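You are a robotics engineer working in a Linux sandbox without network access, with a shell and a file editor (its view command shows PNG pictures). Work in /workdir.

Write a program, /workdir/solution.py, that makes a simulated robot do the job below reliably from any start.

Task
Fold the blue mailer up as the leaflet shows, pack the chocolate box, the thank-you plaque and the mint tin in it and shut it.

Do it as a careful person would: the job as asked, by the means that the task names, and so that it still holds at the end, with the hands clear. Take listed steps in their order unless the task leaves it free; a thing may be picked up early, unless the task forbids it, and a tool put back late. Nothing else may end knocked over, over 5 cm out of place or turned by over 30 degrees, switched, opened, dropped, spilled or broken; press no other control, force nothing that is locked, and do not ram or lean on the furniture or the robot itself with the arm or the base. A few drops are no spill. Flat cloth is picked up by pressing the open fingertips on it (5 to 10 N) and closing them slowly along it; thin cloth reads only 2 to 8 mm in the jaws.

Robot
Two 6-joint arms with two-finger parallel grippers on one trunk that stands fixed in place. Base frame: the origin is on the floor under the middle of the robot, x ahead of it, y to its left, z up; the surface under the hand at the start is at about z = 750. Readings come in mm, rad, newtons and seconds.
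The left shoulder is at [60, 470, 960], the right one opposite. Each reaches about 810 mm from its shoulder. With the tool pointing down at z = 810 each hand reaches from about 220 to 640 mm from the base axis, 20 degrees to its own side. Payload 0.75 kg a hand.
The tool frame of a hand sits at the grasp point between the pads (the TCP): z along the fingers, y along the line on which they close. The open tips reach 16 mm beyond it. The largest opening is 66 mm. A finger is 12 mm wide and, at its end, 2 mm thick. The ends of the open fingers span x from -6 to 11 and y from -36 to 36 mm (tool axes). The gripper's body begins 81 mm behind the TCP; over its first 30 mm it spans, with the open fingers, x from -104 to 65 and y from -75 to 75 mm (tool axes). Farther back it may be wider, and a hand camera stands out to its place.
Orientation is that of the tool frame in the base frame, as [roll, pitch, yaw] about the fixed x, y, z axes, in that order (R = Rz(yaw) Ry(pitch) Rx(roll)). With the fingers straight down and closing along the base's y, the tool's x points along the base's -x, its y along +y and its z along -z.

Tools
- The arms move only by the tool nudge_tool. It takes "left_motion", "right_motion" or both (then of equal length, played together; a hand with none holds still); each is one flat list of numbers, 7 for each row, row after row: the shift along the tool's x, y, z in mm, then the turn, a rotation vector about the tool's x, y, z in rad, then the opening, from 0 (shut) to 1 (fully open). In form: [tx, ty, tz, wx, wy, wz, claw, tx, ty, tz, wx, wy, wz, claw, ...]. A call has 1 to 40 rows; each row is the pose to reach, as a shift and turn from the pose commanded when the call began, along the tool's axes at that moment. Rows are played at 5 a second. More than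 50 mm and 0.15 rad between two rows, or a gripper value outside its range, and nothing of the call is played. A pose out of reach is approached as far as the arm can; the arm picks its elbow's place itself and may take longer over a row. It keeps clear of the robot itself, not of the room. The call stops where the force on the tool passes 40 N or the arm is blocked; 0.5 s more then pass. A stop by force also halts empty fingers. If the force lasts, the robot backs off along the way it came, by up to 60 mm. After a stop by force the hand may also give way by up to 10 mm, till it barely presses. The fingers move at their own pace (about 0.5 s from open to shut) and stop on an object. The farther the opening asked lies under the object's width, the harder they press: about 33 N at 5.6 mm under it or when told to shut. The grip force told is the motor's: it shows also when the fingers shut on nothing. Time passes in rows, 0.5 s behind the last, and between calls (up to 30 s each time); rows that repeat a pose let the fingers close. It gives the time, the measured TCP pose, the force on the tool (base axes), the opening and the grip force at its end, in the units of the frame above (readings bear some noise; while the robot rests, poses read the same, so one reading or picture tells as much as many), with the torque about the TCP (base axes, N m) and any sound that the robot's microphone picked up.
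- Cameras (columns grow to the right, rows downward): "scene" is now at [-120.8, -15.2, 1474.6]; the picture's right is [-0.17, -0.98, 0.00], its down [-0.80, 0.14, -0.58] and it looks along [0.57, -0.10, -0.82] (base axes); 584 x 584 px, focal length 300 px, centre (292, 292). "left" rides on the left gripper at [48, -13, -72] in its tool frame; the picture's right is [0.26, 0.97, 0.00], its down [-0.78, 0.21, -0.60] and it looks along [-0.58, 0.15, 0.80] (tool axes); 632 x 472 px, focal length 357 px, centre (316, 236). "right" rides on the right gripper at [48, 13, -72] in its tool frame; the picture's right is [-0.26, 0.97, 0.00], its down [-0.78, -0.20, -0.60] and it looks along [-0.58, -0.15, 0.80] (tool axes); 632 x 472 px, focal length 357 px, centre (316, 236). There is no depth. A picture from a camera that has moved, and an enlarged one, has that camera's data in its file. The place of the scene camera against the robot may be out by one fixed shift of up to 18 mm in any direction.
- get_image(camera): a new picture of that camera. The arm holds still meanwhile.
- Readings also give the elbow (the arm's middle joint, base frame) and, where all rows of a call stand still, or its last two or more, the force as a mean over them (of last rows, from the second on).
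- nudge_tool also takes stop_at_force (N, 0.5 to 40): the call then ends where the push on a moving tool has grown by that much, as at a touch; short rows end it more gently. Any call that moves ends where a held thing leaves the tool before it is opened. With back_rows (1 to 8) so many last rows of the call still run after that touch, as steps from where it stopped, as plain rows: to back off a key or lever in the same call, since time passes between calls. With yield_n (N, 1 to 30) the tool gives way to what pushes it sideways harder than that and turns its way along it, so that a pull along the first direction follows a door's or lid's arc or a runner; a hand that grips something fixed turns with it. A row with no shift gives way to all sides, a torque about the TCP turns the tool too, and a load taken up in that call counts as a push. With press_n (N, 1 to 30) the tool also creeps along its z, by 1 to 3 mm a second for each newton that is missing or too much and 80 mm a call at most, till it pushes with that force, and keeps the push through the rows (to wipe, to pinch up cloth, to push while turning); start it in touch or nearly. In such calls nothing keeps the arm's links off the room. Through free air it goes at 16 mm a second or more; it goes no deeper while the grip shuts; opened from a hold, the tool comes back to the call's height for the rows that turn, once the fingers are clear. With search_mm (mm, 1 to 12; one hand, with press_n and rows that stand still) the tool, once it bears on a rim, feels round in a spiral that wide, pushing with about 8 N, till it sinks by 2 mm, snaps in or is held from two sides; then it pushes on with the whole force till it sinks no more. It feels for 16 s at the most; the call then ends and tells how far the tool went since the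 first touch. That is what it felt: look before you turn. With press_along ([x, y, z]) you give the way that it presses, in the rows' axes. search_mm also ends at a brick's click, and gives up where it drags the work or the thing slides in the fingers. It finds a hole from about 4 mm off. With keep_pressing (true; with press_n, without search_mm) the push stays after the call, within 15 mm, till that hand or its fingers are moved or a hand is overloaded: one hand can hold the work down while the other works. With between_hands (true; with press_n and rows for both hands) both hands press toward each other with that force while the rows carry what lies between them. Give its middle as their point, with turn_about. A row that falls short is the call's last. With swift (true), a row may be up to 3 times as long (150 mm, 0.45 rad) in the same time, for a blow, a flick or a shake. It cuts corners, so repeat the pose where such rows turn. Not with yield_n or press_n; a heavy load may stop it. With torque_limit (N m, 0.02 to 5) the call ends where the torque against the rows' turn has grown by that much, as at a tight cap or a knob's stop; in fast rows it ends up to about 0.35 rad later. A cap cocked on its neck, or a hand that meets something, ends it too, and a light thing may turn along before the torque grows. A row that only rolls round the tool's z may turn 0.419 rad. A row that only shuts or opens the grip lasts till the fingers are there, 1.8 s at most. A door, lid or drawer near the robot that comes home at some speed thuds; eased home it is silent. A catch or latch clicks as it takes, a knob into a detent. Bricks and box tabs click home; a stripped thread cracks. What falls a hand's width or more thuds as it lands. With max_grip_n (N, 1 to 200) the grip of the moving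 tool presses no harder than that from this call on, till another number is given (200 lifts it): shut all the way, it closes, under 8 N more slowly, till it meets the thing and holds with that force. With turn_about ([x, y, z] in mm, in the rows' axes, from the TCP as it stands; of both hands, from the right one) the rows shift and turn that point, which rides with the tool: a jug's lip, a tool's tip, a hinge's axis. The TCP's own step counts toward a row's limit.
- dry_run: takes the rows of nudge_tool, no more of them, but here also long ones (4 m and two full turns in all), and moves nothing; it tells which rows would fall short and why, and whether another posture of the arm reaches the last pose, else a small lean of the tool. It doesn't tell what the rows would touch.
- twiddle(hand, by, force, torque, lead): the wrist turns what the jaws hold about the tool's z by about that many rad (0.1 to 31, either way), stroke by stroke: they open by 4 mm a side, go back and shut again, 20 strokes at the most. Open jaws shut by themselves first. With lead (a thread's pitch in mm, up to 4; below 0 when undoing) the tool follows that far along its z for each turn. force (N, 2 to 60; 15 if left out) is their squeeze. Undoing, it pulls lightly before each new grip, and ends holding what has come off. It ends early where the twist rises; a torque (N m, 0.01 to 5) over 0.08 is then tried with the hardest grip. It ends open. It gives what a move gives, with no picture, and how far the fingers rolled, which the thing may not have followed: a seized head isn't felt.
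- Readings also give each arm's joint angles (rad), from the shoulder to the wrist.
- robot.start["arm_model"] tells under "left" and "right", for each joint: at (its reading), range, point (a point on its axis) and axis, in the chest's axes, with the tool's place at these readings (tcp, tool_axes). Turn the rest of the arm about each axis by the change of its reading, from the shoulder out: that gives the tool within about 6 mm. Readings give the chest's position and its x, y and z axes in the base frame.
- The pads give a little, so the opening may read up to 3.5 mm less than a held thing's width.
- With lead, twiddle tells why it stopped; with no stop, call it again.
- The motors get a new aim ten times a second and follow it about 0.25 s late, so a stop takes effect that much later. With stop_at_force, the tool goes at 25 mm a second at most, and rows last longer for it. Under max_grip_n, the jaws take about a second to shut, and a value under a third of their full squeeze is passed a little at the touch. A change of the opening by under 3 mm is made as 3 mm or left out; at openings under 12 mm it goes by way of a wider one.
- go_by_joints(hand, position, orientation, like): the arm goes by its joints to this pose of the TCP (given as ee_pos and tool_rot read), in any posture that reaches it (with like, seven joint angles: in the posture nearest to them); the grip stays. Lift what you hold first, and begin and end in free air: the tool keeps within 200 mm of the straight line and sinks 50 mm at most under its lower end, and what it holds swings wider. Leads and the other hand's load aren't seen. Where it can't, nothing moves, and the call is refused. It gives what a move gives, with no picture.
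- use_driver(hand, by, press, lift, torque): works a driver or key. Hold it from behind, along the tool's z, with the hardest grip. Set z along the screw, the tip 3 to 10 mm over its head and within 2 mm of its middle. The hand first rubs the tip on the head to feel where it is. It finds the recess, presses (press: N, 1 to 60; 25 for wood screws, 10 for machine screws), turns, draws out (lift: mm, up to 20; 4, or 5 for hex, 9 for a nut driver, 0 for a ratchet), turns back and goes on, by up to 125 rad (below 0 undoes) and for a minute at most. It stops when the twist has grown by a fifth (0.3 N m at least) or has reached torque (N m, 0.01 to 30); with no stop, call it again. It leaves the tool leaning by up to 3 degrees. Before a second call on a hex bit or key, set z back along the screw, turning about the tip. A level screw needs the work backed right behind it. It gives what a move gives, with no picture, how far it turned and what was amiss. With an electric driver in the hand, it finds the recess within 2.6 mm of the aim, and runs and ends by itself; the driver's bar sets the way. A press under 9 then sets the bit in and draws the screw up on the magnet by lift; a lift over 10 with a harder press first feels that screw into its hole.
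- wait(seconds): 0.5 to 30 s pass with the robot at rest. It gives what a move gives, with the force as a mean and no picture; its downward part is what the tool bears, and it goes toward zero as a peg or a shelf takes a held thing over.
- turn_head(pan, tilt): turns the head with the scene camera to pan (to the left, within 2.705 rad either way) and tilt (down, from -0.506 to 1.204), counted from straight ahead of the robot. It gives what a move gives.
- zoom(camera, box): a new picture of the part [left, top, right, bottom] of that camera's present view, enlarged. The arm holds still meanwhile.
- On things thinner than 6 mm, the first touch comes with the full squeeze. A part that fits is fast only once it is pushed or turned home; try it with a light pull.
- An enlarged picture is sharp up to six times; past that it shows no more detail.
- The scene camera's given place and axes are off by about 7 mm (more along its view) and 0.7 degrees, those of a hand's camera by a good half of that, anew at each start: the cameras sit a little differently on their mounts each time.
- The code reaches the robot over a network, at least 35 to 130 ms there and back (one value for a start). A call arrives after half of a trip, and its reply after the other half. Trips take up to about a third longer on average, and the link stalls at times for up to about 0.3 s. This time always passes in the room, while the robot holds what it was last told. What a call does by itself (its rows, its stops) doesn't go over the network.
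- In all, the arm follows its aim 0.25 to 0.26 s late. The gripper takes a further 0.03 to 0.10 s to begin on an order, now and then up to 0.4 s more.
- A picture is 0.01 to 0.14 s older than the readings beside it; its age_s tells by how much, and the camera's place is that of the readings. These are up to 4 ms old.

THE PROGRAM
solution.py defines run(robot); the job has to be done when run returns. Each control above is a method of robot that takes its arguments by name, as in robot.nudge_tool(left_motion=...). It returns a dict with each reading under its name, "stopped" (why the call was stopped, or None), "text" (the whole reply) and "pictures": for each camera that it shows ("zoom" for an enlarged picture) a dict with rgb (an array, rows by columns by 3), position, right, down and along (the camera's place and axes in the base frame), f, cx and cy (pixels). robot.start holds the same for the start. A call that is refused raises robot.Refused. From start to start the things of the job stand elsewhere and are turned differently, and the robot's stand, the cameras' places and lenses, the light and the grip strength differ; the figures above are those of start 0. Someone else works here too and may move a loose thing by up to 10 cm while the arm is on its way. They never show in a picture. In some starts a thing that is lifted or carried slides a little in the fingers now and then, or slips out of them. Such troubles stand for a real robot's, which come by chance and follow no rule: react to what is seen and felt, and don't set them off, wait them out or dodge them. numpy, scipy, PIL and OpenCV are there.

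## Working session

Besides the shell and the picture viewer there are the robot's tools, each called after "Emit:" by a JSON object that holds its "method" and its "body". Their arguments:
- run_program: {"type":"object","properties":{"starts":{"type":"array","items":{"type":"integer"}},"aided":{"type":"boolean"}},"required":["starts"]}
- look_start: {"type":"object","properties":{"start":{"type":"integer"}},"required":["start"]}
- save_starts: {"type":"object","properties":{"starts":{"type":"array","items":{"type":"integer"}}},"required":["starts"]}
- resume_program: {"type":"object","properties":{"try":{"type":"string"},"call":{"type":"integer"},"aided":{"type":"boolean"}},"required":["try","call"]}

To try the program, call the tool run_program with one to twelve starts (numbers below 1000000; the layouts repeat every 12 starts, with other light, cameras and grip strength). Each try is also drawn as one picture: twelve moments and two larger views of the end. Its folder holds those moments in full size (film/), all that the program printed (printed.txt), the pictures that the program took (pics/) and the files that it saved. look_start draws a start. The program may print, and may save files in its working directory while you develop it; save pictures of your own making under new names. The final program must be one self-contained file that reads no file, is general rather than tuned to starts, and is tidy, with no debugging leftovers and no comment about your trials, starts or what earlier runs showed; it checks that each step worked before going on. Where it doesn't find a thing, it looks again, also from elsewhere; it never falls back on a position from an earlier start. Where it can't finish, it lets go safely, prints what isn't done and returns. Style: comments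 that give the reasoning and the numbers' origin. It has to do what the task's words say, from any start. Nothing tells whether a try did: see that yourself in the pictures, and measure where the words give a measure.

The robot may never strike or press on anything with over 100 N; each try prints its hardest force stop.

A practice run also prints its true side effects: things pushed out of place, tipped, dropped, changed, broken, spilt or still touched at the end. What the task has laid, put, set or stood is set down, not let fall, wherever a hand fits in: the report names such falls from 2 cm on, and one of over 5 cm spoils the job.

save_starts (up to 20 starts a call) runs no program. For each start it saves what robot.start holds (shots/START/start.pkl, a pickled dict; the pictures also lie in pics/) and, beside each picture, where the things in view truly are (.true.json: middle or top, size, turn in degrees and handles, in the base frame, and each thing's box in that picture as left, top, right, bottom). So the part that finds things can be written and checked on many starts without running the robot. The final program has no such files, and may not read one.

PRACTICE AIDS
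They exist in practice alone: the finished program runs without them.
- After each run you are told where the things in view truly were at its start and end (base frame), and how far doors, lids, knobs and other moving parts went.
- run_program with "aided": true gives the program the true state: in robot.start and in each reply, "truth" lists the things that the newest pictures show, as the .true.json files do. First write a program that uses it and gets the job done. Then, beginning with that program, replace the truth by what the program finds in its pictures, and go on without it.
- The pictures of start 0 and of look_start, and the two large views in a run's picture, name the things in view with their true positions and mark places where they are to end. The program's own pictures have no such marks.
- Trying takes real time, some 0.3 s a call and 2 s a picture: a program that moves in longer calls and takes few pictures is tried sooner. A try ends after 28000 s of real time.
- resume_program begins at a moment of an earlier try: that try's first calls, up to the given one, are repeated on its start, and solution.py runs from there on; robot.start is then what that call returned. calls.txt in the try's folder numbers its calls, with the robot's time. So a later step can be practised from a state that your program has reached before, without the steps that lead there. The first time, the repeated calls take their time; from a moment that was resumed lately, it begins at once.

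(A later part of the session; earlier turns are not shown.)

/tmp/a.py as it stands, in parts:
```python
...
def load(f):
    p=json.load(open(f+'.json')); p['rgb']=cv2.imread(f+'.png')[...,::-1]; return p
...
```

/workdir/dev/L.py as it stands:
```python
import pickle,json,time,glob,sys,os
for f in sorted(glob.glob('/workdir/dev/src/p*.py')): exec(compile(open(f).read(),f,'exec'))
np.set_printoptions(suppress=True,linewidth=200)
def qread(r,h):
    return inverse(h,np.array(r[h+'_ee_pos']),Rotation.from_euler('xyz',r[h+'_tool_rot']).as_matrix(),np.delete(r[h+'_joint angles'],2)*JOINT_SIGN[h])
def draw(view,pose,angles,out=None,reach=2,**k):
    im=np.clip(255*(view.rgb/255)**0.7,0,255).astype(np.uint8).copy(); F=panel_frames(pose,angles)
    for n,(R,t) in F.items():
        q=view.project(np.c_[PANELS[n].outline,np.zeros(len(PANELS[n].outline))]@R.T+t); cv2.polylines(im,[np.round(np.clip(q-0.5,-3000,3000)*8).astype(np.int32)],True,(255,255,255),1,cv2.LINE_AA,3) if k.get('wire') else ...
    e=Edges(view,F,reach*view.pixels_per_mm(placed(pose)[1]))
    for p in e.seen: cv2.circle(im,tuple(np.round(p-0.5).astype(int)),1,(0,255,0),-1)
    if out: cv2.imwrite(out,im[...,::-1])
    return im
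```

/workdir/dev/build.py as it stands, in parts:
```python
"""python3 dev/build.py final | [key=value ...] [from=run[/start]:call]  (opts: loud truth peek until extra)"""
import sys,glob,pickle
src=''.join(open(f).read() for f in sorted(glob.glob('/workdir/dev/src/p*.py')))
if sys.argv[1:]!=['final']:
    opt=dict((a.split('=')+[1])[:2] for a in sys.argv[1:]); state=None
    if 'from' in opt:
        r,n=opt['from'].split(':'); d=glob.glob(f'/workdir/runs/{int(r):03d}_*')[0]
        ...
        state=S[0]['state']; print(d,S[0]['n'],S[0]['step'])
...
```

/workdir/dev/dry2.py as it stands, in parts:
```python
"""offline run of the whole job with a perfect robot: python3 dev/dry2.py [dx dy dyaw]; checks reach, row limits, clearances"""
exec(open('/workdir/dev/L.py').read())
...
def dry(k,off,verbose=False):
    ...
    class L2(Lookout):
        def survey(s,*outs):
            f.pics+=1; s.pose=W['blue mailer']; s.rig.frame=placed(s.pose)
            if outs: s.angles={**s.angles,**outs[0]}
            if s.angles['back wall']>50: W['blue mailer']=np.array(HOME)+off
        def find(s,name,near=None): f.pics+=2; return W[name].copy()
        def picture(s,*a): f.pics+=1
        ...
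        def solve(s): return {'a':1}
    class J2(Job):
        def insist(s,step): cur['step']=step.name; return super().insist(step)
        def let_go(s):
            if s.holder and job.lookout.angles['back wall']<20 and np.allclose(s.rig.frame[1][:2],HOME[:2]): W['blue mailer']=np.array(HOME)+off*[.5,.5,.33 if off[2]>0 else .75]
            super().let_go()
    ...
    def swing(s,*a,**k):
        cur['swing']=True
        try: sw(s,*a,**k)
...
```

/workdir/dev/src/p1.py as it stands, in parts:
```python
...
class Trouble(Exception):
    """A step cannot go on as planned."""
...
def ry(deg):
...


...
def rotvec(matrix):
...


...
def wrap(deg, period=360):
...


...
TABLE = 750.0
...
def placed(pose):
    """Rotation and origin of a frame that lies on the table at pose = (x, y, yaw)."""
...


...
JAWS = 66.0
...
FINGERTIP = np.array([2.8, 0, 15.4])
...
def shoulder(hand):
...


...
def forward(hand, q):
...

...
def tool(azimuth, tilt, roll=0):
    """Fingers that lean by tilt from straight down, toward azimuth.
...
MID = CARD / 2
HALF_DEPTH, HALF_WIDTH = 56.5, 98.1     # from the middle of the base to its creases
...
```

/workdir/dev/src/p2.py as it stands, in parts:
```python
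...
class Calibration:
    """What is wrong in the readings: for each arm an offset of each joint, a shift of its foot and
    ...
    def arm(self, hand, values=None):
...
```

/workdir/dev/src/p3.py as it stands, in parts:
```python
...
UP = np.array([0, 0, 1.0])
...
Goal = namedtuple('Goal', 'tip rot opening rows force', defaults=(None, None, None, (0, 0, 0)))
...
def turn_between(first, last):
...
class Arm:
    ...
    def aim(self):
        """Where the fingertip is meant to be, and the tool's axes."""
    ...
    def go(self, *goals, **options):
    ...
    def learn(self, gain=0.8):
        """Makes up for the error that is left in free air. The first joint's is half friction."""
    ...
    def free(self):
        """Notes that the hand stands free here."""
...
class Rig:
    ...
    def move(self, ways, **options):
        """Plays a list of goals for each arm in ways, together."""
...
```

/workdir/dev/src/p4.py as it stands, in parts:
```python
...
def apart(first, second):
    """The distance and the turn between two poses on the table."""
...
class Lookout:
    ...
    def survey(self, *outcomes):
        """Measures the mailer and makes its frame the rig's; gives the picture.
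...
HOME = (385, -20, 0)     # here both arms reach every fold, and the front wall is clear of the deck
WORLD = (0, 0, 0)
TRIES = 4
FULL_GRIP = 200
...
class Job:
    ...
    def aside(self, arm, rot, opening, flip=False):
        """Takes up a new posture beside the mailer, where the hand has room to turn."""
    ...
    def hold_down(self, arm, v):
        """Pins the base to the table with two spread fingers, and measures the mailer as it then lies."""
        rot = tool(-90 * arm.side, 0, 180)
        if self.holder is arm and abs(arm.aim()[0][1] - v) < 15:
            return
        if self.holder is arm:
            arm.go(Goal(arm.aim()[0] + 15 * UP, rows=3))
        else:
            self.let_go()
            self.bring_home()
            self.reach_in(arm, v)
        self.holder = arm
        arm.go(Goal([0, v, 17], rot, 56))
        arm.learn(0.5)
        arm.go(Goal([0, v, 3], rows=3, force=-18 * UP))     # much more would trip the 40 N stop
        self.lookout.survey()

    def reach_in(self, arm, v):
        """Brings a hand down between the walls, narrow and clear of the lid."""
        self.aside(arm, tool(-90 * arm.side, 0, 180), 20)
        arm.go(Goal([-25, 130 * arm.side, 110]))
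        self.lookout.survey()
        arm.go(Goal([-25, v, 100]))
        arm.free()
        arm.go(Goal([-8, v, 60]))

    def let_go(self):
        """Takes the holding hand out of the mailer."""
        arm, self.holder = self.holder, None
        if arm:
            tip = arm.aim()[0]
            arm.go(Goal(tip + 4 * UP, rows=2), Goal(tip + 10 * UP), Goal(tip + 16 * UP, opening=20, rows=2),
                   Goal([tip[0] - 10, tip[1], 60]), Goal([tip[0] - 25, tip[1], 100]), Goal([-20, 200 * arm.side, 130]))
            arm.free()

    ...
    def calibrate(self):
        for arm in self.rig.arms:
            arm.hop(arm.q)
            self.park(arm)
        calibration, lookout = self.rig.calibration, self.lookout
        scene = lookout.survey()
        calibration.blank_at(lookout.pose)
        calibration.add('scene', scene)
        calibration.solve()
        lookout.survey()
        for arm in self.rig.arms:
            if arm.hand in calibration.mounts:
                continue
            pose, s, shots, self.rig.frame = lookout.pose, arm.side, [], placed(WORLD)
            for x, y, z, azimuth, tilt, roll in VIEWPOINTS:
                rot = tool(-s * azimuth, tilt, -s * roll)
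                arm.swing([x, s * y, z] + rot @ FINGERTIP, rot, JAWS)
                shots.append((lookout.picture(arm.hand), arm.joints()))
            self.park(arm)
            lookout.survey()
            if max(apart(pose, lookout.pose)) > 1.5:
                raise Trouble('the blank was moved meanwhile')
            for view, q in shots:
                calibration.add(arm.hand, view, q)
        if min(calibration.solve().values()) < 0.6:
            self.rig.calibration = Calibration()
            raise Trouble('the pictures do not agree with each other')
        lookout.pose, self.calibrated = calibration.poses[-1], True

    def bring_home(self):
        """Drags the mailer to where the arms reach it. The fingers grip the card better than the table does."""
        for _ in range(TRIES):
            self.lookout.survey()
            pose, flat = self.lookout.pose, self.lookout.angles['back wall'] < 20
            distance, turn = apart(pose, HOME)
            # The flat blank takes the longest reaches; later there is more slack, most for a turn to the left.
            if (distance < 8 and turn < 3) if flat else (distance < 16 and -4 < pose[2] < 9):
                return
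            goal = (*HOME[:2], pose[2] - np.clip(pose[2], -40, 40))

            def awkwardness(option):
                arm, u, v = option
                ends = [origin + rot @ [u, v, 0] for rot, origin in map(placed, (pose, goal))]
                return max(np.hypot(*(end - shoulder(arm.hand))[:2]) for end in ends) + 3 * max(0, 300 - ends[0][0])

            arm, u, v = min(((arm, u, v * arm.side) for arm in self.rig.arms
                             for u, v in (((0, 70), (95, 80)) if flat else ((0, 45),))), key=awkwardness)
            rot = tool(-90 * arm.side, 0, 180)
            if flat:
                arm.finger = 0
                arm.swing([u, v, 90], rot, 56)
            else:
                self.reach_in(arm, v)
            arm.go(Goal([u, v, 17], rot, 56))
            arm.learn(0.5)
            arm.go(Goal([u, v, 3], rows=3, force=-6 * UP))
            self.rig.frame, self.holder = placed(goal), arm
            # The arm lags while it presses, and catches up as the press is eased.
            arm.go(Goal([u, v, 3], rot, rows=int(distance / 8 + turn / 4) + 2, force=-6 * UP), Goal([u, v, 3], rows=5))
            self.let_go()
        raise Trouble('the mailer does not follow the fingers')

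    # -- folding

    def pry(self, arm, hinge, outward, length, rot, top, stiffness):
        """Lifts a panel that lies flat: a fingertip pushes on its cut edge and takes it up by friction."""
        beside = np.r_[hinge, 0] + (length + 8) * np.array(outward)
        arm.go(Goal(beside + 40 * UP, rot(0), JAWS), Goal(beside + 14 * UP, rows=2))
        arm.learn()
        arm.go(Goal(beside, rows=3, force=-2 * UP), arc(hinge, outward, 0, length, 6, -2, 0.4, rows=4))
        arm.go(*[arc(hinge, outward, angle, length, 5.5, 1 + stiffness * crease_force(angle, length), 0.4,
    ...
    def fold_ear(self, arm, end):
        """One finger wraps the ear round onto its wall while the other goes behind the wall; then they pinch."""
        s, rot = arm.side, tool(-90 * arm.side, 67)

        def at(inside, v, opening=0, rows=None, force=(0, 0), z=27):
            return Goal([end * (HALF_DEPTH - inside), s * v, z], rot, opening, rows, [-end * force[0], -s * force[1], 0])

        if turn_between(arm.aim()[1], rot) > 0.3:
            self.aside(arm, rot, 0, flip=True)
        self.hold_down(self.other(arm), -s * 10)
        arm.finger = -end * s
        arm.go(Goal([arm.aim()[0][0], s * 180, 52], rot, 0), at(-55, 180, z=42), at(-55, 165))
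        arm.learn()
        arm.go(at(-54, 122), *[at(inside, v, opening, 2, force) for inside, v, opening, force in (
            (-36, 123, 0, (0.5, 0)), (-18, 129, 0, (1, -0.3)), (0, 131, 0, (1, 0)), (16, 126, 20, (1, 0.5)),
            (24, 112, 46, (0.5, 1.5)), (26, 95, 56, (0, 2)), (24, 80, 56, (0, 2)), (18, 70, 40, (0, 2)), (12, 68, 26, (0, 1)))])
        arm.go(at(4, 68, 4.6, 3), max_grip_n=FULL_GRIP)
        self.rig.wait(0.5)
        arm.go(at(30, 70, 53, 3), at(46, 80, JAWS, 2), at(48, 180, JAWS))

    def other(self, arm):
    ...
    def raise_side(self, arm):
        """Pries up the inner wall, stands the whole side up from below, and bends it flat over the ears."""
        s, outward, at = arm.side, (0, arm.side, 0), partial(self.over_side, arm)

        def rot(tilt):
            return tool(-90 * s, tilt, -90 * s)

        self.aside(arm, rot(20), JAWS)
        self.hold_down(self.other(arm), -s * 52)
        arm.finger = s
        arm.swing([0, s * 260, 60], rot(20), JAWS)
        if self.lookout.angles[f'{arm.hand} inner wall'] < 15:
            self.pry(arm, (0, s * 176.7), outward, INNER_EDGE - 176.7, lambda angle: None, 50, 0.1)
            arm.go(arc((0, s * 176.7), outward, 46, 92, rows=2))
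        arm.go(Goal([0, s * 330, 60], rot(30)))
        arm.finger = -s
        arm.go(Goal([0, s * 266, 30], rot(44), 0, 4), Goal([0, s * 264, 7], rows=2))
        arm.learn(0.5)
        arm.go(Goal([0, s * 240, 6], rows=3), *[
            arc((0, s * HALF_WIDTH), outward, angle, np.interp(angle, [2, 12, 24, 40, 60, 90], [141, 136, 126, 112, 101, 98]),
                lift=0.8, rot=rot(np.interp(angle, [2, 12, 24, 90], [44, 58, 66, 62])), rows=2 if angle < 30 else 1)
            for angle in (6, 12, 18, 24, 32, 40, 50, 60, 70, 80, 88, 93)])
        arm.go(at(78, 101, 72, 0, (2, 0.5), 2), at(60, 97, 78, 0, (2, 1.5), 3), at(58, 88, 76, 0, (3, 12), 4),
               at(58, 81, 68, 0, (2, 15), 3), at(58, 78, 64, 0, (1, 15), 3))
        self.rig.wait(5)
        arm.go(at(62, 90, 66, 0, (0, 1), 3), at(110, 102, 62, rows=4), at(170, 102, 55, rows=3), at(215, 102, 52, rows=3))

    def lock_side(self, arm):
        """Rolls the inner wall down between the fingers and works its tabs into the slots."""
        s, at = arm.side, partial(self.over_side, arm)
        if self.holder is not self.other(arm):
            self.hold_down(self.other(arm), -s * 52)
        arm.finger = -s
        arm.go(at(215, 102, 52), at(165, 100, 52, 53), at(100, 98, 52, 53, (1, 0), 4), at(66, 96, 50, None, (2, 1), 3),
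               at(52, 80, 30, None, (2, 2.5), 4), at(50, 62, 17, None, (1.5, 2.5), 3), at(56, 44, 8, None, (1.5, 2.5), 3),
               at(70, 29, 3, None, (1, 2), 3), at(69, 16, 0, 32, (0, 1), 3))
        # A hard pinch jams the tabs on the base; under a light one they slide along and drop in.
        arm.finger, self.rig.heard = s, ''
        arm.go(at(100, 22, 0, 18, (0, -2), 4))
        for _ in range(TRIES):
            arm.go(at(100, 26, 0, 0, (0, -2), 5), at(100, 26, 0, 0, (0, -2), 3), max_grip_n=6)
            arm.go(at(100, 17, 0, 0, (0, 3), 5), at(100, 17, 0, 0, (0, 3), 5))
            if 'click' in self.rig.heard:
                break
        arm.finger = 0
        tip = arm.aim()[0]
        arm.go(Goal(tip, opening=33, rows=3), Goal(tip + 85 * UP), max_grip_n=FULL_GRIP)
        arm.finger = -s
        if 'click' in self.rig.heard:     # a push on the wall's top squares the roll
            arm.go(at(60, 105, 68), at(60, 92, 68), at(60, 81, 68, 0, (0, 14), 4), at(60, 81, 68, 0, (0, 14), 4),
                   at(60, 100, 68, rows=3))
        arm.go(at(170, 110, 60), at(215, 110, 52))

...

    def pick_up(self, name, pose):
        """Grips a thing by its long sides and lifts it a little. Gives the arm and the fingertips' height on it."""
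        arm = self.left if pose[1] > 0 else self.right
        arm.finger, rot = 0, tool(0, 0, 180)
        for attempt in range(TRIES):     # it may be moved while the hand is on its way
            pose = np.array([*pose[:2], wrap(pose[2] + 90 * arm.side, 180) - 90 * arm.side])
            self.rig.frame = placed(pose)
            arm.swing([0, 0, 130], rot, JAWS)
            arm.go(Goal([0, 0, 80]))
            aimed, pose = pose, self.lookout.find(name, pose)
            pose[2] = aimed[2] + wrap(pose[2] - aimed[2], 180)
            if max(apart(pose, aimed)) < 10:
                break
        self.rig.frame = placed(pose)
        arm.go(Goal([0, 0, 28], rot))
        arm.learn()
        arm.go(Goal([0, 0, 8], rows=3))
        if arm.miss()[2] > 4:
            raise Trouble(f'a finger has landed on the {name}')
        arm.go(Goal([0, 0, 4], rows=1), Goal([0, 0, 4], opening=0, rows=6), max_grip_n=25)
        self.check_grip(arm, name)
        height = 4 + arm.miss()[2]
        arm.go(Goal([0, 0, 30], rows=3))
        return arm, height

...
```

Emit:
{"method": "run_program", "body": {"starts": [3], "aided": true}}

```text
start 3: the program ran to its end; ended at 431 s after 214 calls; force stops 0; side effects: none; picture: runs/060_start3/film.png
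truly, at the start (base frame, mm): blue mailer middle [313.0, -18.0, 751.0], turned -123.0 degrees; chocolate box middle [460.0, 370.0, 758.0], turned -89.0 degrees; blue mailer inside top [316.0, -20.0, 753.0], turned -123.0 degrees; thank-you plaque middle [322.0, -264.0, 758.0], turned -87.0 degrees; mint tin middle [516.0, -340.0, 758.0], turned -76.0 degrees; blue mailer left outer wall middle [387.0, 96.0, 751.0], turned to -0.0 degrees (shut 90.0, open 0.0); blue mailer left front ear middle [300.0, 133.0, 751.0], turned to -0.0 degrees (shut 90.0, open 0.0); blue mailer left wall top middle [409.0, 130.0, 751.0], turned to 0.0 degrees (shut 90.0, open 0.0); blue mailer left inner wall middle [431.0, 164.0, 751.0], turned to 0.0 degrees (shut 90.0, open 0.0); blue mailer front wall middle [234.0, 33.0, 751.0], turned to -0.0 degrees (shut 90.0, open 0.0); blue mailer left back ear middle [456.0, 33.0, 751.0], turned to 0.0 degrees (shut 90.0, open 0.0); blue mailer back wall middle [392.0, -69.0, 751.0], turned to -0.0 degrees (shut 90.0, open 0.0); blue mailer left lid wing middle [531.0, -23.0, 751.0], turned to 0.0 degrees (shut 90.0, open 0.0); blue mailer right back ear middle [325.0, -169.0, 751.0], turned to 0.0 degrees (shut 90.0, open 0.0); blue mailer lid middle [469.0, -119.0, 751.0], turned to -0.0 degrees (shut 90.0, open 0.0); blue mailer right outer wall middle [239.0, -132.0, 751.0], turned to -0.0 degrees (shut 90.0, open 0.0)
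truly, at the end (base frame, mm): blue mailer middle [395.0, -21.0, 751.0], turned -95.0 degrees; chocolate box middle [459.0, 474.0, 758.0], turned -90.0 degrees; blue mailer inside top [399.0, -22.0, 753.0], turned -95.0 degrees; thank-you plaque middle [324.0, -478.0, 758.0], turned -89.0 degrees; mint tin middle [514.0, -482.0, 758.0], turned -90.0 degrees; blue mailer right inner wall middle [377.0, -238.0, 752.0], turned to -0.0 degrees (shut 90.0, open 0.0); blue mailer right wall top middle [380.0, -198.0, 752.0], turned to 0.0 degrees (shut 90.0, open 0.0); blue mailer left inner wall middle [414.0, 195.0, 751.0], turned to 0.0 degrees (shut 90.0, open 0.0); blue mailer right outer wall middle [384.0, -157.0, 752.0], turned to 0.0 degrees (shut 90.0, open 0.0); blue mailer left wall top middle [410.0, 155.0, 752.0], turned to -0.0 degrees (shut 90.0, open 0.0); blue mailer right front ear middle [293.0, -133.0, 752.0], turned to 0.0 degrees (shut 90.0, open 0.0); blue mailer left front ear middle [313.0, 106.0, 752.0], turned to 0.0 degrees (shut 90.0, open 0.0); blue mailer left outer wall middle [407.0, 114.0, 752.0], turned to 0.0 degrees (shut 90.0, open 0.0); blue mailer right back ear middle [477.0, -149.0, 752.0], turned to 0.0 degrees (shut 90.0, open 0.0); mailer leaflet middle [695.0, 345.0, 883.0], turned -79.0 degrees
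truly, parts that move: blue mailer left outer wall turns from 90 (shut) to 0 (open) degrees: -0 at the start, -0 to 0.1 on the way, 0 at the end; blue mailer left front ear turns from 90 (shut) to 0 (open) degrees: -0 at the start, -0 to -0 on the way, 0 at the end; blue mailer left wall top turns from 90 (shut) to 0 (open) degrees: 0 at the start, -0.1 to 0 on the way, -0 at the end; blue mailer left inner wall turns from 90 (shut) to 0 (open) degrees: 0 at the start, 0 to 0 on the way, 0 at the end; blue mailer front wall turns from 90 (shut) to 0 (open) degrees: -0 at the start, -0 to 0.1 on the way, 0.1 at the end; blue mailer left back ear turns from 90 (shut) to 0 (open) degrees: 0 at the start, 0 to 0.1 on the way, 0 at the end; blue mailer back wall turns from 90 (shut) to 0 (open) degrees: -0 at the start, -0 to -0 on the way, -0 at the end; blue mailer left lid wing turns from 90 (shut) to 0 (open) degrees: 0 at the start, 0 to 0 on the way, 0 at the end
lift the right wing: the mailer does not follow the fingers
lift the right wing: the mailer does not follow the fingers
lift the right wing: the mailer does not follow the fingers
lift the right wing: the mailer does not follow the fingers
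Not done: lift the right wing, stand up the back wall, stand up the front wall, fold in the left front ear, fold in the left back ear, fold in the right front ear, fold in the right back ear, raise the right side, lock the right side, raise the left side, lock the left side, fold in the tuck flap, fold in the left wing, fold in the right wing, pack the chocolate box, pack the thank-you plaque, pack the mint tin, lower the lid, shut the lid.
```

```bash
cd /workdir; cat runs/060_start3/dev.txt | cut -c1-190
```

```text
0 CALIBRATE t=0
7   at [326.8 -17.9 -32.6] err [14.1 -0.3  0.4] 3 looks
7   cal {'scene': 0.97} [0. 0. 0. 0. 0. 0.] [0. 0. 0. 0. 0. 0.] [ 1.  14.6  0.3]
8   at [313.8  -3.1 -32.7] err [ 0.1 -0.1  0. ] 
32   at [313.9  -3.1 -32.6] err [ 0.2 -0.1  0. ] 
56   at [313.8  -3.1 -32.6] err [ 0.1 -0.   0. ] 
56   cal {'scene': 0.97, 'left': 0.64, 'right': 0.68} [-1.7  0.5 -0.4  5.8  0.7  1. ] [-0.   0.2 -0.4 -0.9  2.1 -2.8] [-1.5  2.2  0.1]
56 MOVE THE CHOCOLATE BOX OUT OF THE WAY t=141
62   find mint tin [ 513. -334.  104.] err [-2.7  3.3 -0.2]
74 MOVE THE THANK-YOU PLAQUE OUT OF THE WAY t=169
80   find mint tin [ 513. -334.  104.] err [-2.6  3.2 -0.1]
92 MOVE THE MINT TIN OUT OF THE WAY t=192
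96   find thank-you plaque [ 323. -473.   91.] err [-0.8  3.2 -0.6]
98   find mint tin [ 513. -334.  104.] err [-2.6  3.1 -0.3]
101   find mint tin [ 513. -334.  104.] err [-2.8  3.1 -0.4]
110 LIFT THE RIGHT WING t=215
111   at [311.3 -15.5 -32.8] err [ 0.1 -0.   0. ] 
118   at [351.3 -24.5 -20.2] err [-0.4  0.5 -0.3] 2 looks
125   at [389.5  -8.7 -12.2] err [-0.6  0.7 -0.3] 2 looks
131   at [393.7  -9.  -11. ] err [-0.7  0.3 -0.1] 
136   TROUBLE the mailer does not follow the fingers [('lift_wing', 1205), ('bring_home', 1188)]
137   at [395.5 -10.5 -10.1] err [-0.7  0.3 -0.1] rw=0/0 
137 LIFT THE RIGHT WING t=275
138   at [395.6 -10.5 -10.1] err [-0.6  0.3 -0.1] 
144   at [394.2 -14.3  -9. ] err [-0.8  0.3 -0.1] 
150   at [394.8 -14.7  -8.7] err [-0.7  0.9  0.1] 
156   at [394.3 -16.3  -7.9] err [-0.5  0.5 -0.1] 
161   TROUBLE the mailer does not follow the fingers [('lift_wing', 1205), ('bring_home', 1188)]
162   at [395.6 -15.1  -7.5] err [-0.9  0.9  0.1] rw=0/0 
162 LIFT THE RIGHT WING t=324
163   at [395.7 -15.1  -7.5] err [-0.9  0.9  0.1] 
169   at [393.8 -18.   -6.6] err [-0.5  0.6  0.1] 
175   at [394.6 -16.8  -6.3] err [-1.   0.8 -0.3] 
181   at [394.4 -17.6  -6. ] err [-0.7  0.7 -0.1] 
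186   TROUBLE the mailer does not follow the fingers [('lift_wing', 1205), ('bring_home', 1188)]
187   at [396.1 -15.9  -5.9] err [-0.5  0.7 -0.1] rw=0/0 
187 LIFT THE RIGHT WING t=372
188   at [396.  -15.9  -5.9] err [-0.6  0.6 -0.1] 
194   at [394.2 -17.4  -5.4] err [-0.7  0.5 -0.3] 
200   at [392.9 -18.8  -4.9] err [-0.7  0.8  0. ] 
206   at [393.1 -18.3  -4.9] err [-0.8  0.3 -0.1] 
211   TROUBLE the mailer does not follow the fingers [('lift_wing', 1205), ('bring_home', 1188)]
212   at [393.3 -18.3  -4.8] err [-0.6  0.5 -0. ] rw=0/0 
```

```bash
cd /workdir; cat >> dev/L.py <<'E'
def log(r,start=None):
    return pickle.load(open(glob.glob(f'/workdir/runs/{int(r):03d}_*')[0]+'/log.pkl','rb'))
def tips(r,a,b):
    """wanted and read fingertip for calls a..b"""
    L=log(r); C=Calibration(); C.values=[e for e in L if e['kind']=='survey'][-1]['values']; last={}
    for e in L:
        if 'arms' in e and a<=e['n']<=b and e['kind'] in('nudge_tool','wait'):
            for h,(q,w,fing,F) in e['arms'].items():
                if h in last and np.allclose(last[h],q) and e['kind']!='wait': continue
                last[h]=q; off,sh,_=C.arm(h); A,o=e['frame']
                def T(q): P,R=forward(h,q+off); return (P+sh+R@(FINGERTIP+[0,fing*w/2,0])-o)@A,A.T@R
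                (p,R),(p2,R2)=T(q),T(qread(e['r'],h))
                if p[2]<200: print(e['n'],h[0],p.round(),'miss',(p2-p).round(1),np.degrees(rotvec(R2@R.T)).round(1),'F',F.round(),'w',round(w),e['r'][h+'_width'])
def pic(e):
    p=dict(list(e['pics'].values())[0]); p['rgb']=cv2.imdecode(p['rgb'],1); return p
E
python3 -c "
exec(open('/workdir/dev/L.py').read()); tips(60,111,130)"
```

```text
112 l [-0. 70. 90.] miss [-1.7 -2.  -5. ] [-0.1  0.4 -0.3] F [0. 0. 0.] w 56 56.2
113 l [ 0. 70. 17.] miss [-3.8 -1.8 -5.5] [-0.1  0.7  0.1] F [0. 0. 0.] w 56 56.2
114 l [ 0. 70.  3.] miss [-2.5 -0.7 -0.1] [ 0.1  0.2 -0.2] F [ 0.  0. -6.] w 56 54.6
115 l [ 0. 70.  3.] miss [-4.1 -4.2 -0.3] [ 0.1  0.3 -0.7] F [0. 0. 0.] w 56 56.2
116 l [-20. 200. 130.] miss [ 1.2 -0.7  0.1] [-0.1 -0.1  0.4] F [0. 0. 0.] w 20 19.9
119 r [ -0. -70.  90.] miss [-1.9 -1.1 -4.1] [-0.4  0.5  0.2] F [0. 0. 0.] w 56 56.2
120 r [ -0. -70.  17.] miss [-2.1 -1.7 -4.1] [-0.2  0.4 -0.2] F [0. 0. 0.] w 56 56.2
121 r [ -0. -70.   3.] miss [-2.1 -3.8 -0.4] [-0.7  0.2 -0.2] F [ 0.  0. -6.] w 56 56.2
122 r [ -0. -70.   3.] miss [-5.1  4.8 -0.2] [-0.3  0.2  1.1] F [0. 0. 0.] w 56 55.8
123 r [ -20. -200.  130.] miss [ 0.3 -0.6  0.8] [ 0.3 -0.  -0.2] F [0. 0. 0.] w 20 19.9
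126 r [ -0. -70.  90.] miss [-2.  -1.2 -4.8] [-0.4  0.4  0.2] F [0. 0. 0.] w 56 56.2
127 r [  0. -70.  17.] miss [-2.5 -1.1 -4.4] [-0.3  0.4 -0.2] F [0. 0. 0.] w 56 56.2
128 r [  0. -70.   3.] miss [-2.7 -2.3 -0.7] [-0.6  0.4 -0.3] F [ 0.  0. -6.] w 56 55.4
129 r [ -0. -70.   3.] miss [-0.7 -1.  -0.2] [ 0.1  0.2 -0.1] F [0. 0. 0.] w 56 56.2
130 r [ -20. -200.  130.] miss [-0.6  0.2  0.7] [ 0.3  0.1 -0. ] F [0. 0. 0.] w 20 19.9
```

```bash
cd /workdir; python3 - <<'E'
s=open('dev/src/p4.py').read()
a=s.index("    def bring_home(self):"); b=s.index("    # -- folding")
s=s[:a]+'''    def bring_home(self):
        """Brings the mailer to where the arms reach it, and leaves it measured."""
        for _ in range(TRIES):
            self.lookout.survey()
            pose, angles = self.lookout.pose, self.lookout.angles
            distance, turn = apart(pose, HOME)
            # The flat blank takes the longest reaches; later there is more slack, most for a turn to the left.
            if (distance < 8 and turn < 3) if angles['back wall'] < 20 else (distance < 16 and -4 < pose[2] < 9):
                return
            goal = (*HOME[:2], pose[2] - np.clip(pose[2], -40, 40))
            way = np.linspace(pose, goal, int(distance / 8 + turn / 3) + 3)
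            if angles['front wall'] > 70:
                self.tow(way)
            else:
                self.drag(way, (85, 120) if pose[0] < 330 and angles['back wall'] < 10 else (0, 130))
        raise Trouble('the mailer does not follow the fingers')

    def drag(self, way, spot):
        """Slides the blank along a way of poses under two fingertips, which grip card better than the table does."""
        def at(arm, pose, z, force=0, rows=None):
            rot, origin = placed(pose)
            tip = origin + rot @ [spot[0], spot[1] * arm.side, z - TABLE]
            return Goal(tip, tool(-50 * arm.side, 12), 0, rows, -force * UP)

        self.rig.frame = placed(WORLD)
        for arm in self.rig.arms:
            arm.finger = 0
            arm.swing(*at(arm, way[0], 90)[:3])
            arm.go(at(arm, way[0], 17))
            arm.learn()
        # The arms lag while they press, and catch up as the press is eased.
        self.rig.move({arm: [at(arm, way[0], 3, 4, 3), *[at(arm, pose, 3, 4, 1) for pose in way], at(arm, way[-1], 3, 0, 5),
                             at(arm, way[-1], 40, 0, 3), Goal([380, 200 * arm.side, 130])] for arm in self.rig.arms})

    def tow(self, way):
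        """Slides the box along a way of poses by its front wall."""
        arm = self.left if way[0][1] > HOME[1] + 30 else self.right
        grip = ry(self.lookout.angles['front wall']) @ [-58, 20 * arm.side, 0] + [-HALF_DEPTH, 0, MID]
        rot = tool(-90 * arm.side, 0, 180)
        self.aside(arm, rot, 40)
        arm.go(Goal(grip + 45 * UP))
        arm.learn()
        arm.go(Goal(grip, rows=3), Goal(grip, opening=0, rows=4), max_grip_n=FULL_GRIP)
        self.rig.frame = placed(way[-1])
        arm.go(Goal(grip, rot, rows=len(way)), Goal(grip, rows=3))
        arm.learn(1)
        arm.go(Goal(grip, rows=3), Goal(grip, opening=40, rows=3), Goal(grip + 50 * UP), Goal([-20, 200 * arm.side, 130]))

'''+s[b:]
a=s.index("        else:\n            self.let_go()\n            self.bring_home()\n            self.reach_in"); b=s.index("        self.holder = arm\n        arm.go(Goal([0, v, 17], rot, 56))")
s=s[:a]+'''        else:
            self.let_go()
            self.aside(arm, rot, 20)
            self.bring_home()
            if turn_between(arm.aim()[1], rot) > 0.3 or arm.opening > 20:
                self.aside(arm, rot, 20)
            arm.go(Goal([-25, v, 105], rot))
            arm.free()
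            arm.go(Goal([-8, v, 60]))     # narrow, and clear of the lid
'''+s[b:]
a=s.index("    def reach_in(self"); b=s.index("    def let_go(self)")
s=s[:a]+s[b:]
s=s.replace("if min(calibration.solve().values()) < 0.6:","if min(calibration.solve().values()) < 0.45:")
open('dev/src/p4.py','w').write(s)
s=open('dev/dry2.py').read()
a=s.index("        def let_go(s):"); b=s.index("        def pick_up(s")
s=s[:a]+'''        def drag(s,way,spot): super().drag(way,spot); W['blue mailer']=np.array(HOME)+off*[.5,.5,.33 if off[2]>0 else .75]
        def tow(s,way): super().tow(way); W['blue mailer']=np.array(HOME)+off
'''+s[b:]
s=s.replace("            if s.angles['back wall']>50: W['blue mailer']=np.array(HOME)+off\n","            if outs and 'back wall' in outs[0]: W['blue mailer']=np.array(HOME)+off\n            if outs and 'left front ear' in outs[0] and 'front wall' in outs[0] or outs and outs[0].get('right wing',0)>50: W['blue mailer']=np.array(HOME)+[[70,-70,20],[70,70,-20],[-70,70,20],[-70,-70,-20]][k%4]\n")
open('dev/dry2.py','w').write(s)
E
python3 dev/dry2.py | uniq | grep -v "undone \[\]"; python3 dev/build.py truth from=60:110
```

```text
fold in the left front ear: the left arm would pass a joint limit
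fold in the left front ear: the left arm would pass a joint limit
fold in the left back ear: the left arm would pass a joint limit
fold in the right front ear: the left arm would pass a joint limit
fold in the right back ear: the left arm would pass a joint limit
raise the right side: the left arm would pass a joint limit
lock the right side: the left arm would pass a joint limit
raise the left side: the left arm would pass a joint limit
lock the left side: the left arm would pass a joint limit
fold in the tuck flap: the left arm would pass a joint limit
fold in the left wing: the left arm would pass a joint limit
fold in the right wing: the left arm would pass a joint limit
pack the chocolate box: the left arm would pass a joint limit
2 [-7.9 13.7  8.9] undone ['pack the chocolate box'] 193 calls 1948 rows 79 pics
fold in the left front ear: the left arm would pass a joint limit
fold in the left front ear: the left arm would pass a joint limit
fold in the left back ear: the left arm would pass a joint limit
fold in the right front ear: the left arm would pass a joint limit
fold in the right back ear: the left arm would pass a joint limit
raise the right side: the left arm would pass a joint limit
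lock the right side: the left arm would pass a joint limit
raise the left side: the left arm would pass a joint limit
lock the left side: the left arm would pass a joint limit
fold in the tuck flap: the left arm would pass a joint limit
fold in the left wing: the left arm would pass a joint limit
fold in the right wing: the left arm would pass a joint limit
pack the chocolate box: the left arm would pass a joint limit
6 [13.7  7.9 -3.9] undone ['pack the chocolate box'] 193 calls 1974 rows 79 pics
fold in the left front ear: the left arm would pass a joint limit
fold in the left front ear: the left arm would pass a joint limit
fold in the left back ear: the left arm would pass a joint limit
fold in the right front ear: the left arm would pass a joint limit
fold in the right back ear: the left arm would pass a joint limit
raise the right side: the left arm would pass a joint limit
lock the right side: the left arm would pass a joint limit
raise the left side: the left arm would pass a joint limit
lock the left side: the left arm would pass a joint limit
fold in the tuck flap: the left arm would pass a joint limit
fold in the left wing: the left arm would pass a joint limit
fold in the right wing: the left arm would pass a joint limit
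pack the chocolate box: the left arm would pass a joint limit
10 [ -0.  -15.8  -3.9] undone ['pack the chocolate box'] 194 calls 1979 rows 79 pics
/workdir/runs/060_start3 110 lift the right wing
```

```bash
cd /workdir; python3 - <<'E'
s=open('dev/src/p4.py').read()
s=s.replace('''            self.let_go()
            self.aside(arm, rot, 20)
            self.bring_home()
            if turn_between(arm.aim()[1], rot) > 0.3 or arm.opening > 20:
                self.aside(arm, rot, 20)
            arm.go(Goal([-25, v, 105], rot))
            arm.free()
            arm.go(Goal([-8, v, 60]))     # narrow, and clear of the lid
''','''            self.let_go()
            self.bring_home()
            self.aside(arm, rot, 20)
            arm.go(Goal([-25, v, 105]))
            self.look_again()
            arm.go(Goal([-8, v, 60], rot))     # narrow, and clear of the lid
''').replace('''    def let_go(self):''','''    def look_again(self):
        """Makes sure that the mailer was not moved while the hands were on their way."""
        pose = self.lookout.pose
        self.lookout.survey()
        if max(apart(pose, self.lookout.pose)) > 6:
            raise Trouble('the mailer was moved meanwhile')

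    def let_go(self):''')
s=s.replace('''        rot = tool(-90 * arm.side, 0, 180)
        self.aside(arm, rot, 40)''','''        rot = tool(-90 * arm.side, 0)
        self.aside(arm, rot, 40)''')
s=s.replace('''        if turn_between(arm.aim()[1], rot) > 0.3:
            self.aside(arm, rot, 0, flip=True)
        self.hold_down(self.other(arm), -s * 10)
''','''        self.hold_down(self.other(arm), -s * 10)
        if turn_between(arm.aim()[1], rot) > 0.3:
            self.aside(arm, rot, 0, flip=True)
''').replace('''        self.aside(arm, rot(20), JAWS)
        self.hold_down(self.other(arm), -s * 52)
''','''        self.hold_down(self.other(arm), -s * 52)
        self.aside(arm, rot(20), JAWS)
''').replace('''        if self.holder is not self.other(arm):
            self.hold_down(self.other(arm), -s * 52)
        arm.finger = -s
''','''        self.hold_down(self.other(arm), -s * 52)
        if turn_between(arm.aim()[1], at(215, 102, 52).rot) > 0.3:
            self.aside(arm, at(215, 102, 52).rot, 0)
        arm.finger = -s
''')
s=s.replace('''        arm.finger, rot = 0, tool(0, 0, 180)
        for attempt in range(TRIES):     # it may be moved while the hand is on its way
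            pose = np.array([*pose[:2], wrap(pose[2] + 90 * arm.side, 180) - 90 * arm.side])
''','''        arm.finger, rot = 0, tool(0, 0, 180)
        for _ in range(TRIES):     # it may be moved while the hand is on its way
            # Of the two ways round, this one keeps the last joint off its limit, here and on to the box.
            easiest = np.degrees(np.arctan2(*(pose[:2] - shoulder(arm.hand)[:2])[::-1])) - 105 * arm.side
            pose = np.array([*pose[:2], easiest + wrap(pose[2] - easiest, 180)])
''')
open('dev/src/p4.py','w').write(s)
E
python3 dev/dry2.py | uniq | grep -v "undone \[\]"; python3 dev/build.py truth from=60:110
```

```text
/workdir/runs/060_start3 110 lift the right wing
```

Emit:
{"method": "resume_program", "body": {"try": "060", "call": 110, "aided": true}}

```text
refused: try: one of 049_start2, 050_start2, 051_start2, 052_start2, 053_start2, 054_start2, 055_start2, 056_start2, 057_start2, 058_start2, 059_start3, 060_start3
```

```bash
cd /workdir; cat runs/061_start3/dev.txt | cut -c1-190
```

```text
cat: runs/061_start3/dev.txt: No such file or directory
```

Emit:
{"method": "resume_program", "body": {"try": "060_start3", "call": 110, "aided": true}}

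```text
start 3: the program ran to its end; ended at 492 s after 93 calls; force stops 0; side effects: none; picture: runs/061_start3/film.png
truly, at the start (base frame, mm): blue mailer middle [313.0, -18.0, 751.0], turned -123.0 degrees; chocolate box middle [460.0, 370.0, 758.0], turned -89.0 degrees; blue mailer inside top [316.0, -20.0, 753.0], turned -123.0 degrees; thank-you plaque middle [322.0, -264.0, 758.0], turned -87.0 degrees; mint tin middle [516.0, -340.0, 758.0], turned -76.0 degrees; blue mailer left outer wall middle [387.0, 96.0, 751.0], turned to -0.0 degrees (shut 90.0, open 0.0); blue mailer left front ear middle [300.0, 133.0, 751.0], turned to -0.0 degrees (shut 90.0, open 0.0); blue mailer left wall top middle [409.0, 130.0, 751.0], turned to 0.0 degrees (shut 90.0, open 0.0); blue mailer left inner wall middle [431.0, 164.0, 751.0], turned to 0.0 degrees (shut 90.0, open 0.0); blue mailer front wall middle [234.0, 33.0, 751.0], turned to -0.0 degrees (shut 90.0, open 0.0); blue mailer left back ear middle [456.0, 33.0, 751.0], turned to 0.0 degrees (shut 90.0, open 0.0); blue mailer back wall middle [392.0, -69.0, 751.0], turned to -0.0 degrees (shut 90.0, open 0.0); blue mailer left lid wing middle [531.0, -23.0, 751.0], turned to 0.0 degrees (shut 90.0, open 0.0); blue mailer right back ear middle [325.0, -169.0, 751.0], turned to 0.0 degrees (shut 90.0, open 0.0); blue mailer lid middle [469.0, -119.0, 751.0], turned to -0.0 degrees (shut 90.0, open 0.0); blue mailer right outer wall middle [239.0, -132.0, 751.0], turned to -0.0 degrees (shut 90.0, open 0.0)
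truly, at the end (base frame, mm): blue mailer middle [403.0, -18.0, 751.0], turned -89.0 degrees; chocolate box middle [459.0, 474.0, 758.0], turned -90.0 degrees; blue mailer inside top [407.0, -18.0, 753.0], turned -89.0 degrees; thank-you plaque middle [324.0, -478.0, 758.0], turned -89.0 degrees; mint tin middle [514.0, -482.0, 758.0], turned -90.0 degrees; blue mailer right inner wall middle [409.0, -235.0, 752.0], turned to -0.1 degrees (shut 90.0, open 0.0); blue mailer left inner wall middle [398.0, 199.0, 752.0], turned to -0.0 degrees (shut 90.0, open 0.0); blue mailer right wall top middle [408.0, -195.0, 752.0], turned to 0.1 degrees (shut 90.0, open 0.0); blue mailer right front ear middle [337.0, -134.0, 789.0], turned to -38.9 degrees (shut 90.0, open 0.0); blue mailer left wall top middle [399.0, 159.0, 752.0], turned to 0.1 degrees (shut 90.0, open 0.0); blue mailer right lid wing middle [496.0, -130.0, 873.0], turned to 7.5 degrees (shut 90.0, open 0.0); blue mailer right outer wall middle [407.0, -154.0, 752.0], turned to 0.0 degrees (shut 90.0, open 0.0); blue mailer left front ear middle [331.0, 95.0, 789.0], turned to -38.9 degrees (shut 90.0, open 0.0); blue mailer left lid wing middle [493.0, 99.0, 871.0], turned to 0.3 degrees (shut 90.0, open 0.0); blue mailer left outer wall middle [400.0, 118.0, 752.0], turned to 0.3 degrees (shut 90.0, open 0.0); blue mailer right back ear middle [482.0, -129.0, 786.0], turned to -43.4 degrees (shut 90.0, open 0.0)
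truly, parts that move: blue mailer left outer wall turns from 90 (shut) to 0 (open) degrees: -0 at the start, -0 to 0.7 on the way, 0.3 at the end; blue mailer left front ear turns from 90 (shut) to 0 (open) degrees: -0 at the start, -69.3 to 0.1 on the way, -38.9 at the end; blue mailer left wall top turns from 90 (shut) to 0 (open) degrees: 0 at the start, 0 to 0.2 on the way, 0.1 at the end; blue mailer left inner wall turns from 90 (shut) to 0 (open) degrees: 0 at the start, 0 to 0 on the way, -0 at the end; blue mailer front wall turns from 90 (shut) to 0 (open) degrees: -0 at the start, -0 to 158.5 on the way, 94.9 at the end; blue mailer left back ear turns from 90 (shut) to 0 (open) degrees: 0 at the start, -77.7 to 0.2 on the way, -43.4 at the end; blue mailer back wall turns from 90 (shut) to 0 (open) degrees: -0 at the start, -0.1 to 161.2 on the way, 86.2 at the end; blue mailer left lid wing turns from 90 (shut) to 0 (open) degrees: 0 at the start, 0 to 0.3 on the way, 0.3 at the end
Not done: stand up the front wall, fold in the left front ear, fold in the left back ear, fold in the right front ear, fold in the right back ear, raise the right side, lock the right side, raise the left side, lock the left side, fold in the tuck flap, fold in the left wing, fold in the right wing, pack the chocolate box, pack the thank-you plaque, pack the mint tin, lower the lid, shut the lid.
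```

```bash
cd /workdir; cat runs/061_start3/dev.txt | cut -c1-190
```

```text
110 LIFT THE RIGHT WING t=215
113   at [311.4 -15.5 -32.8] err [ 0.2 -0.   0. ] 3 looks
120   at [383.1 -10.6  -4.6] err [-0.4  1.1  0.1] 2 looks
126   at [389.6 -13.6  -2.3] err [-0.3  0.7 -0.2] 
137   at [391.1 -12.3  -1.6] err [-0.7  0.6  0.1] rw=21/20 
137 STAND UP THE BACK WALL t=277
149   at [392.4  -9.9  -0.7] err [-0.3  0.  -0.1] bw=88/90 lid=-29/-0 lbe=-43/-44 rbe=-45/-44 
149 STAND UP THE FRONT WALL t=313
162   at [396.  -11.1  -0.3] err [-0.5  0.2 -0.4] fw=90/1 lid=-27/-0 lfe=-27/-26 rfe=-25/-26 
162 STAND UP THE FRONT WALL t=360
175   at [397.5 -12.4   0.1] err [-0.3  0.2 -0.2] fw=80/1 lid=-27/-0 lfe=-26/-25 rfe=-25/-25 
175 STAND UP THE FRONT WALL t=400
188   at [398.1 -13.8   0.1] err [-0.4  0.1 -0.1] fw=94/1 lid=-27/-0 lfe=-36/-36 rfe=-35/-36 
188 STAND UP THE FRONT WALL t=441
201   at [400.8 -15.5   1.4] err [-1.1  0.2  0. ] fw=95/1 lid=-27/-0 lfe=-40/-39 rfe=-38/-39 
```

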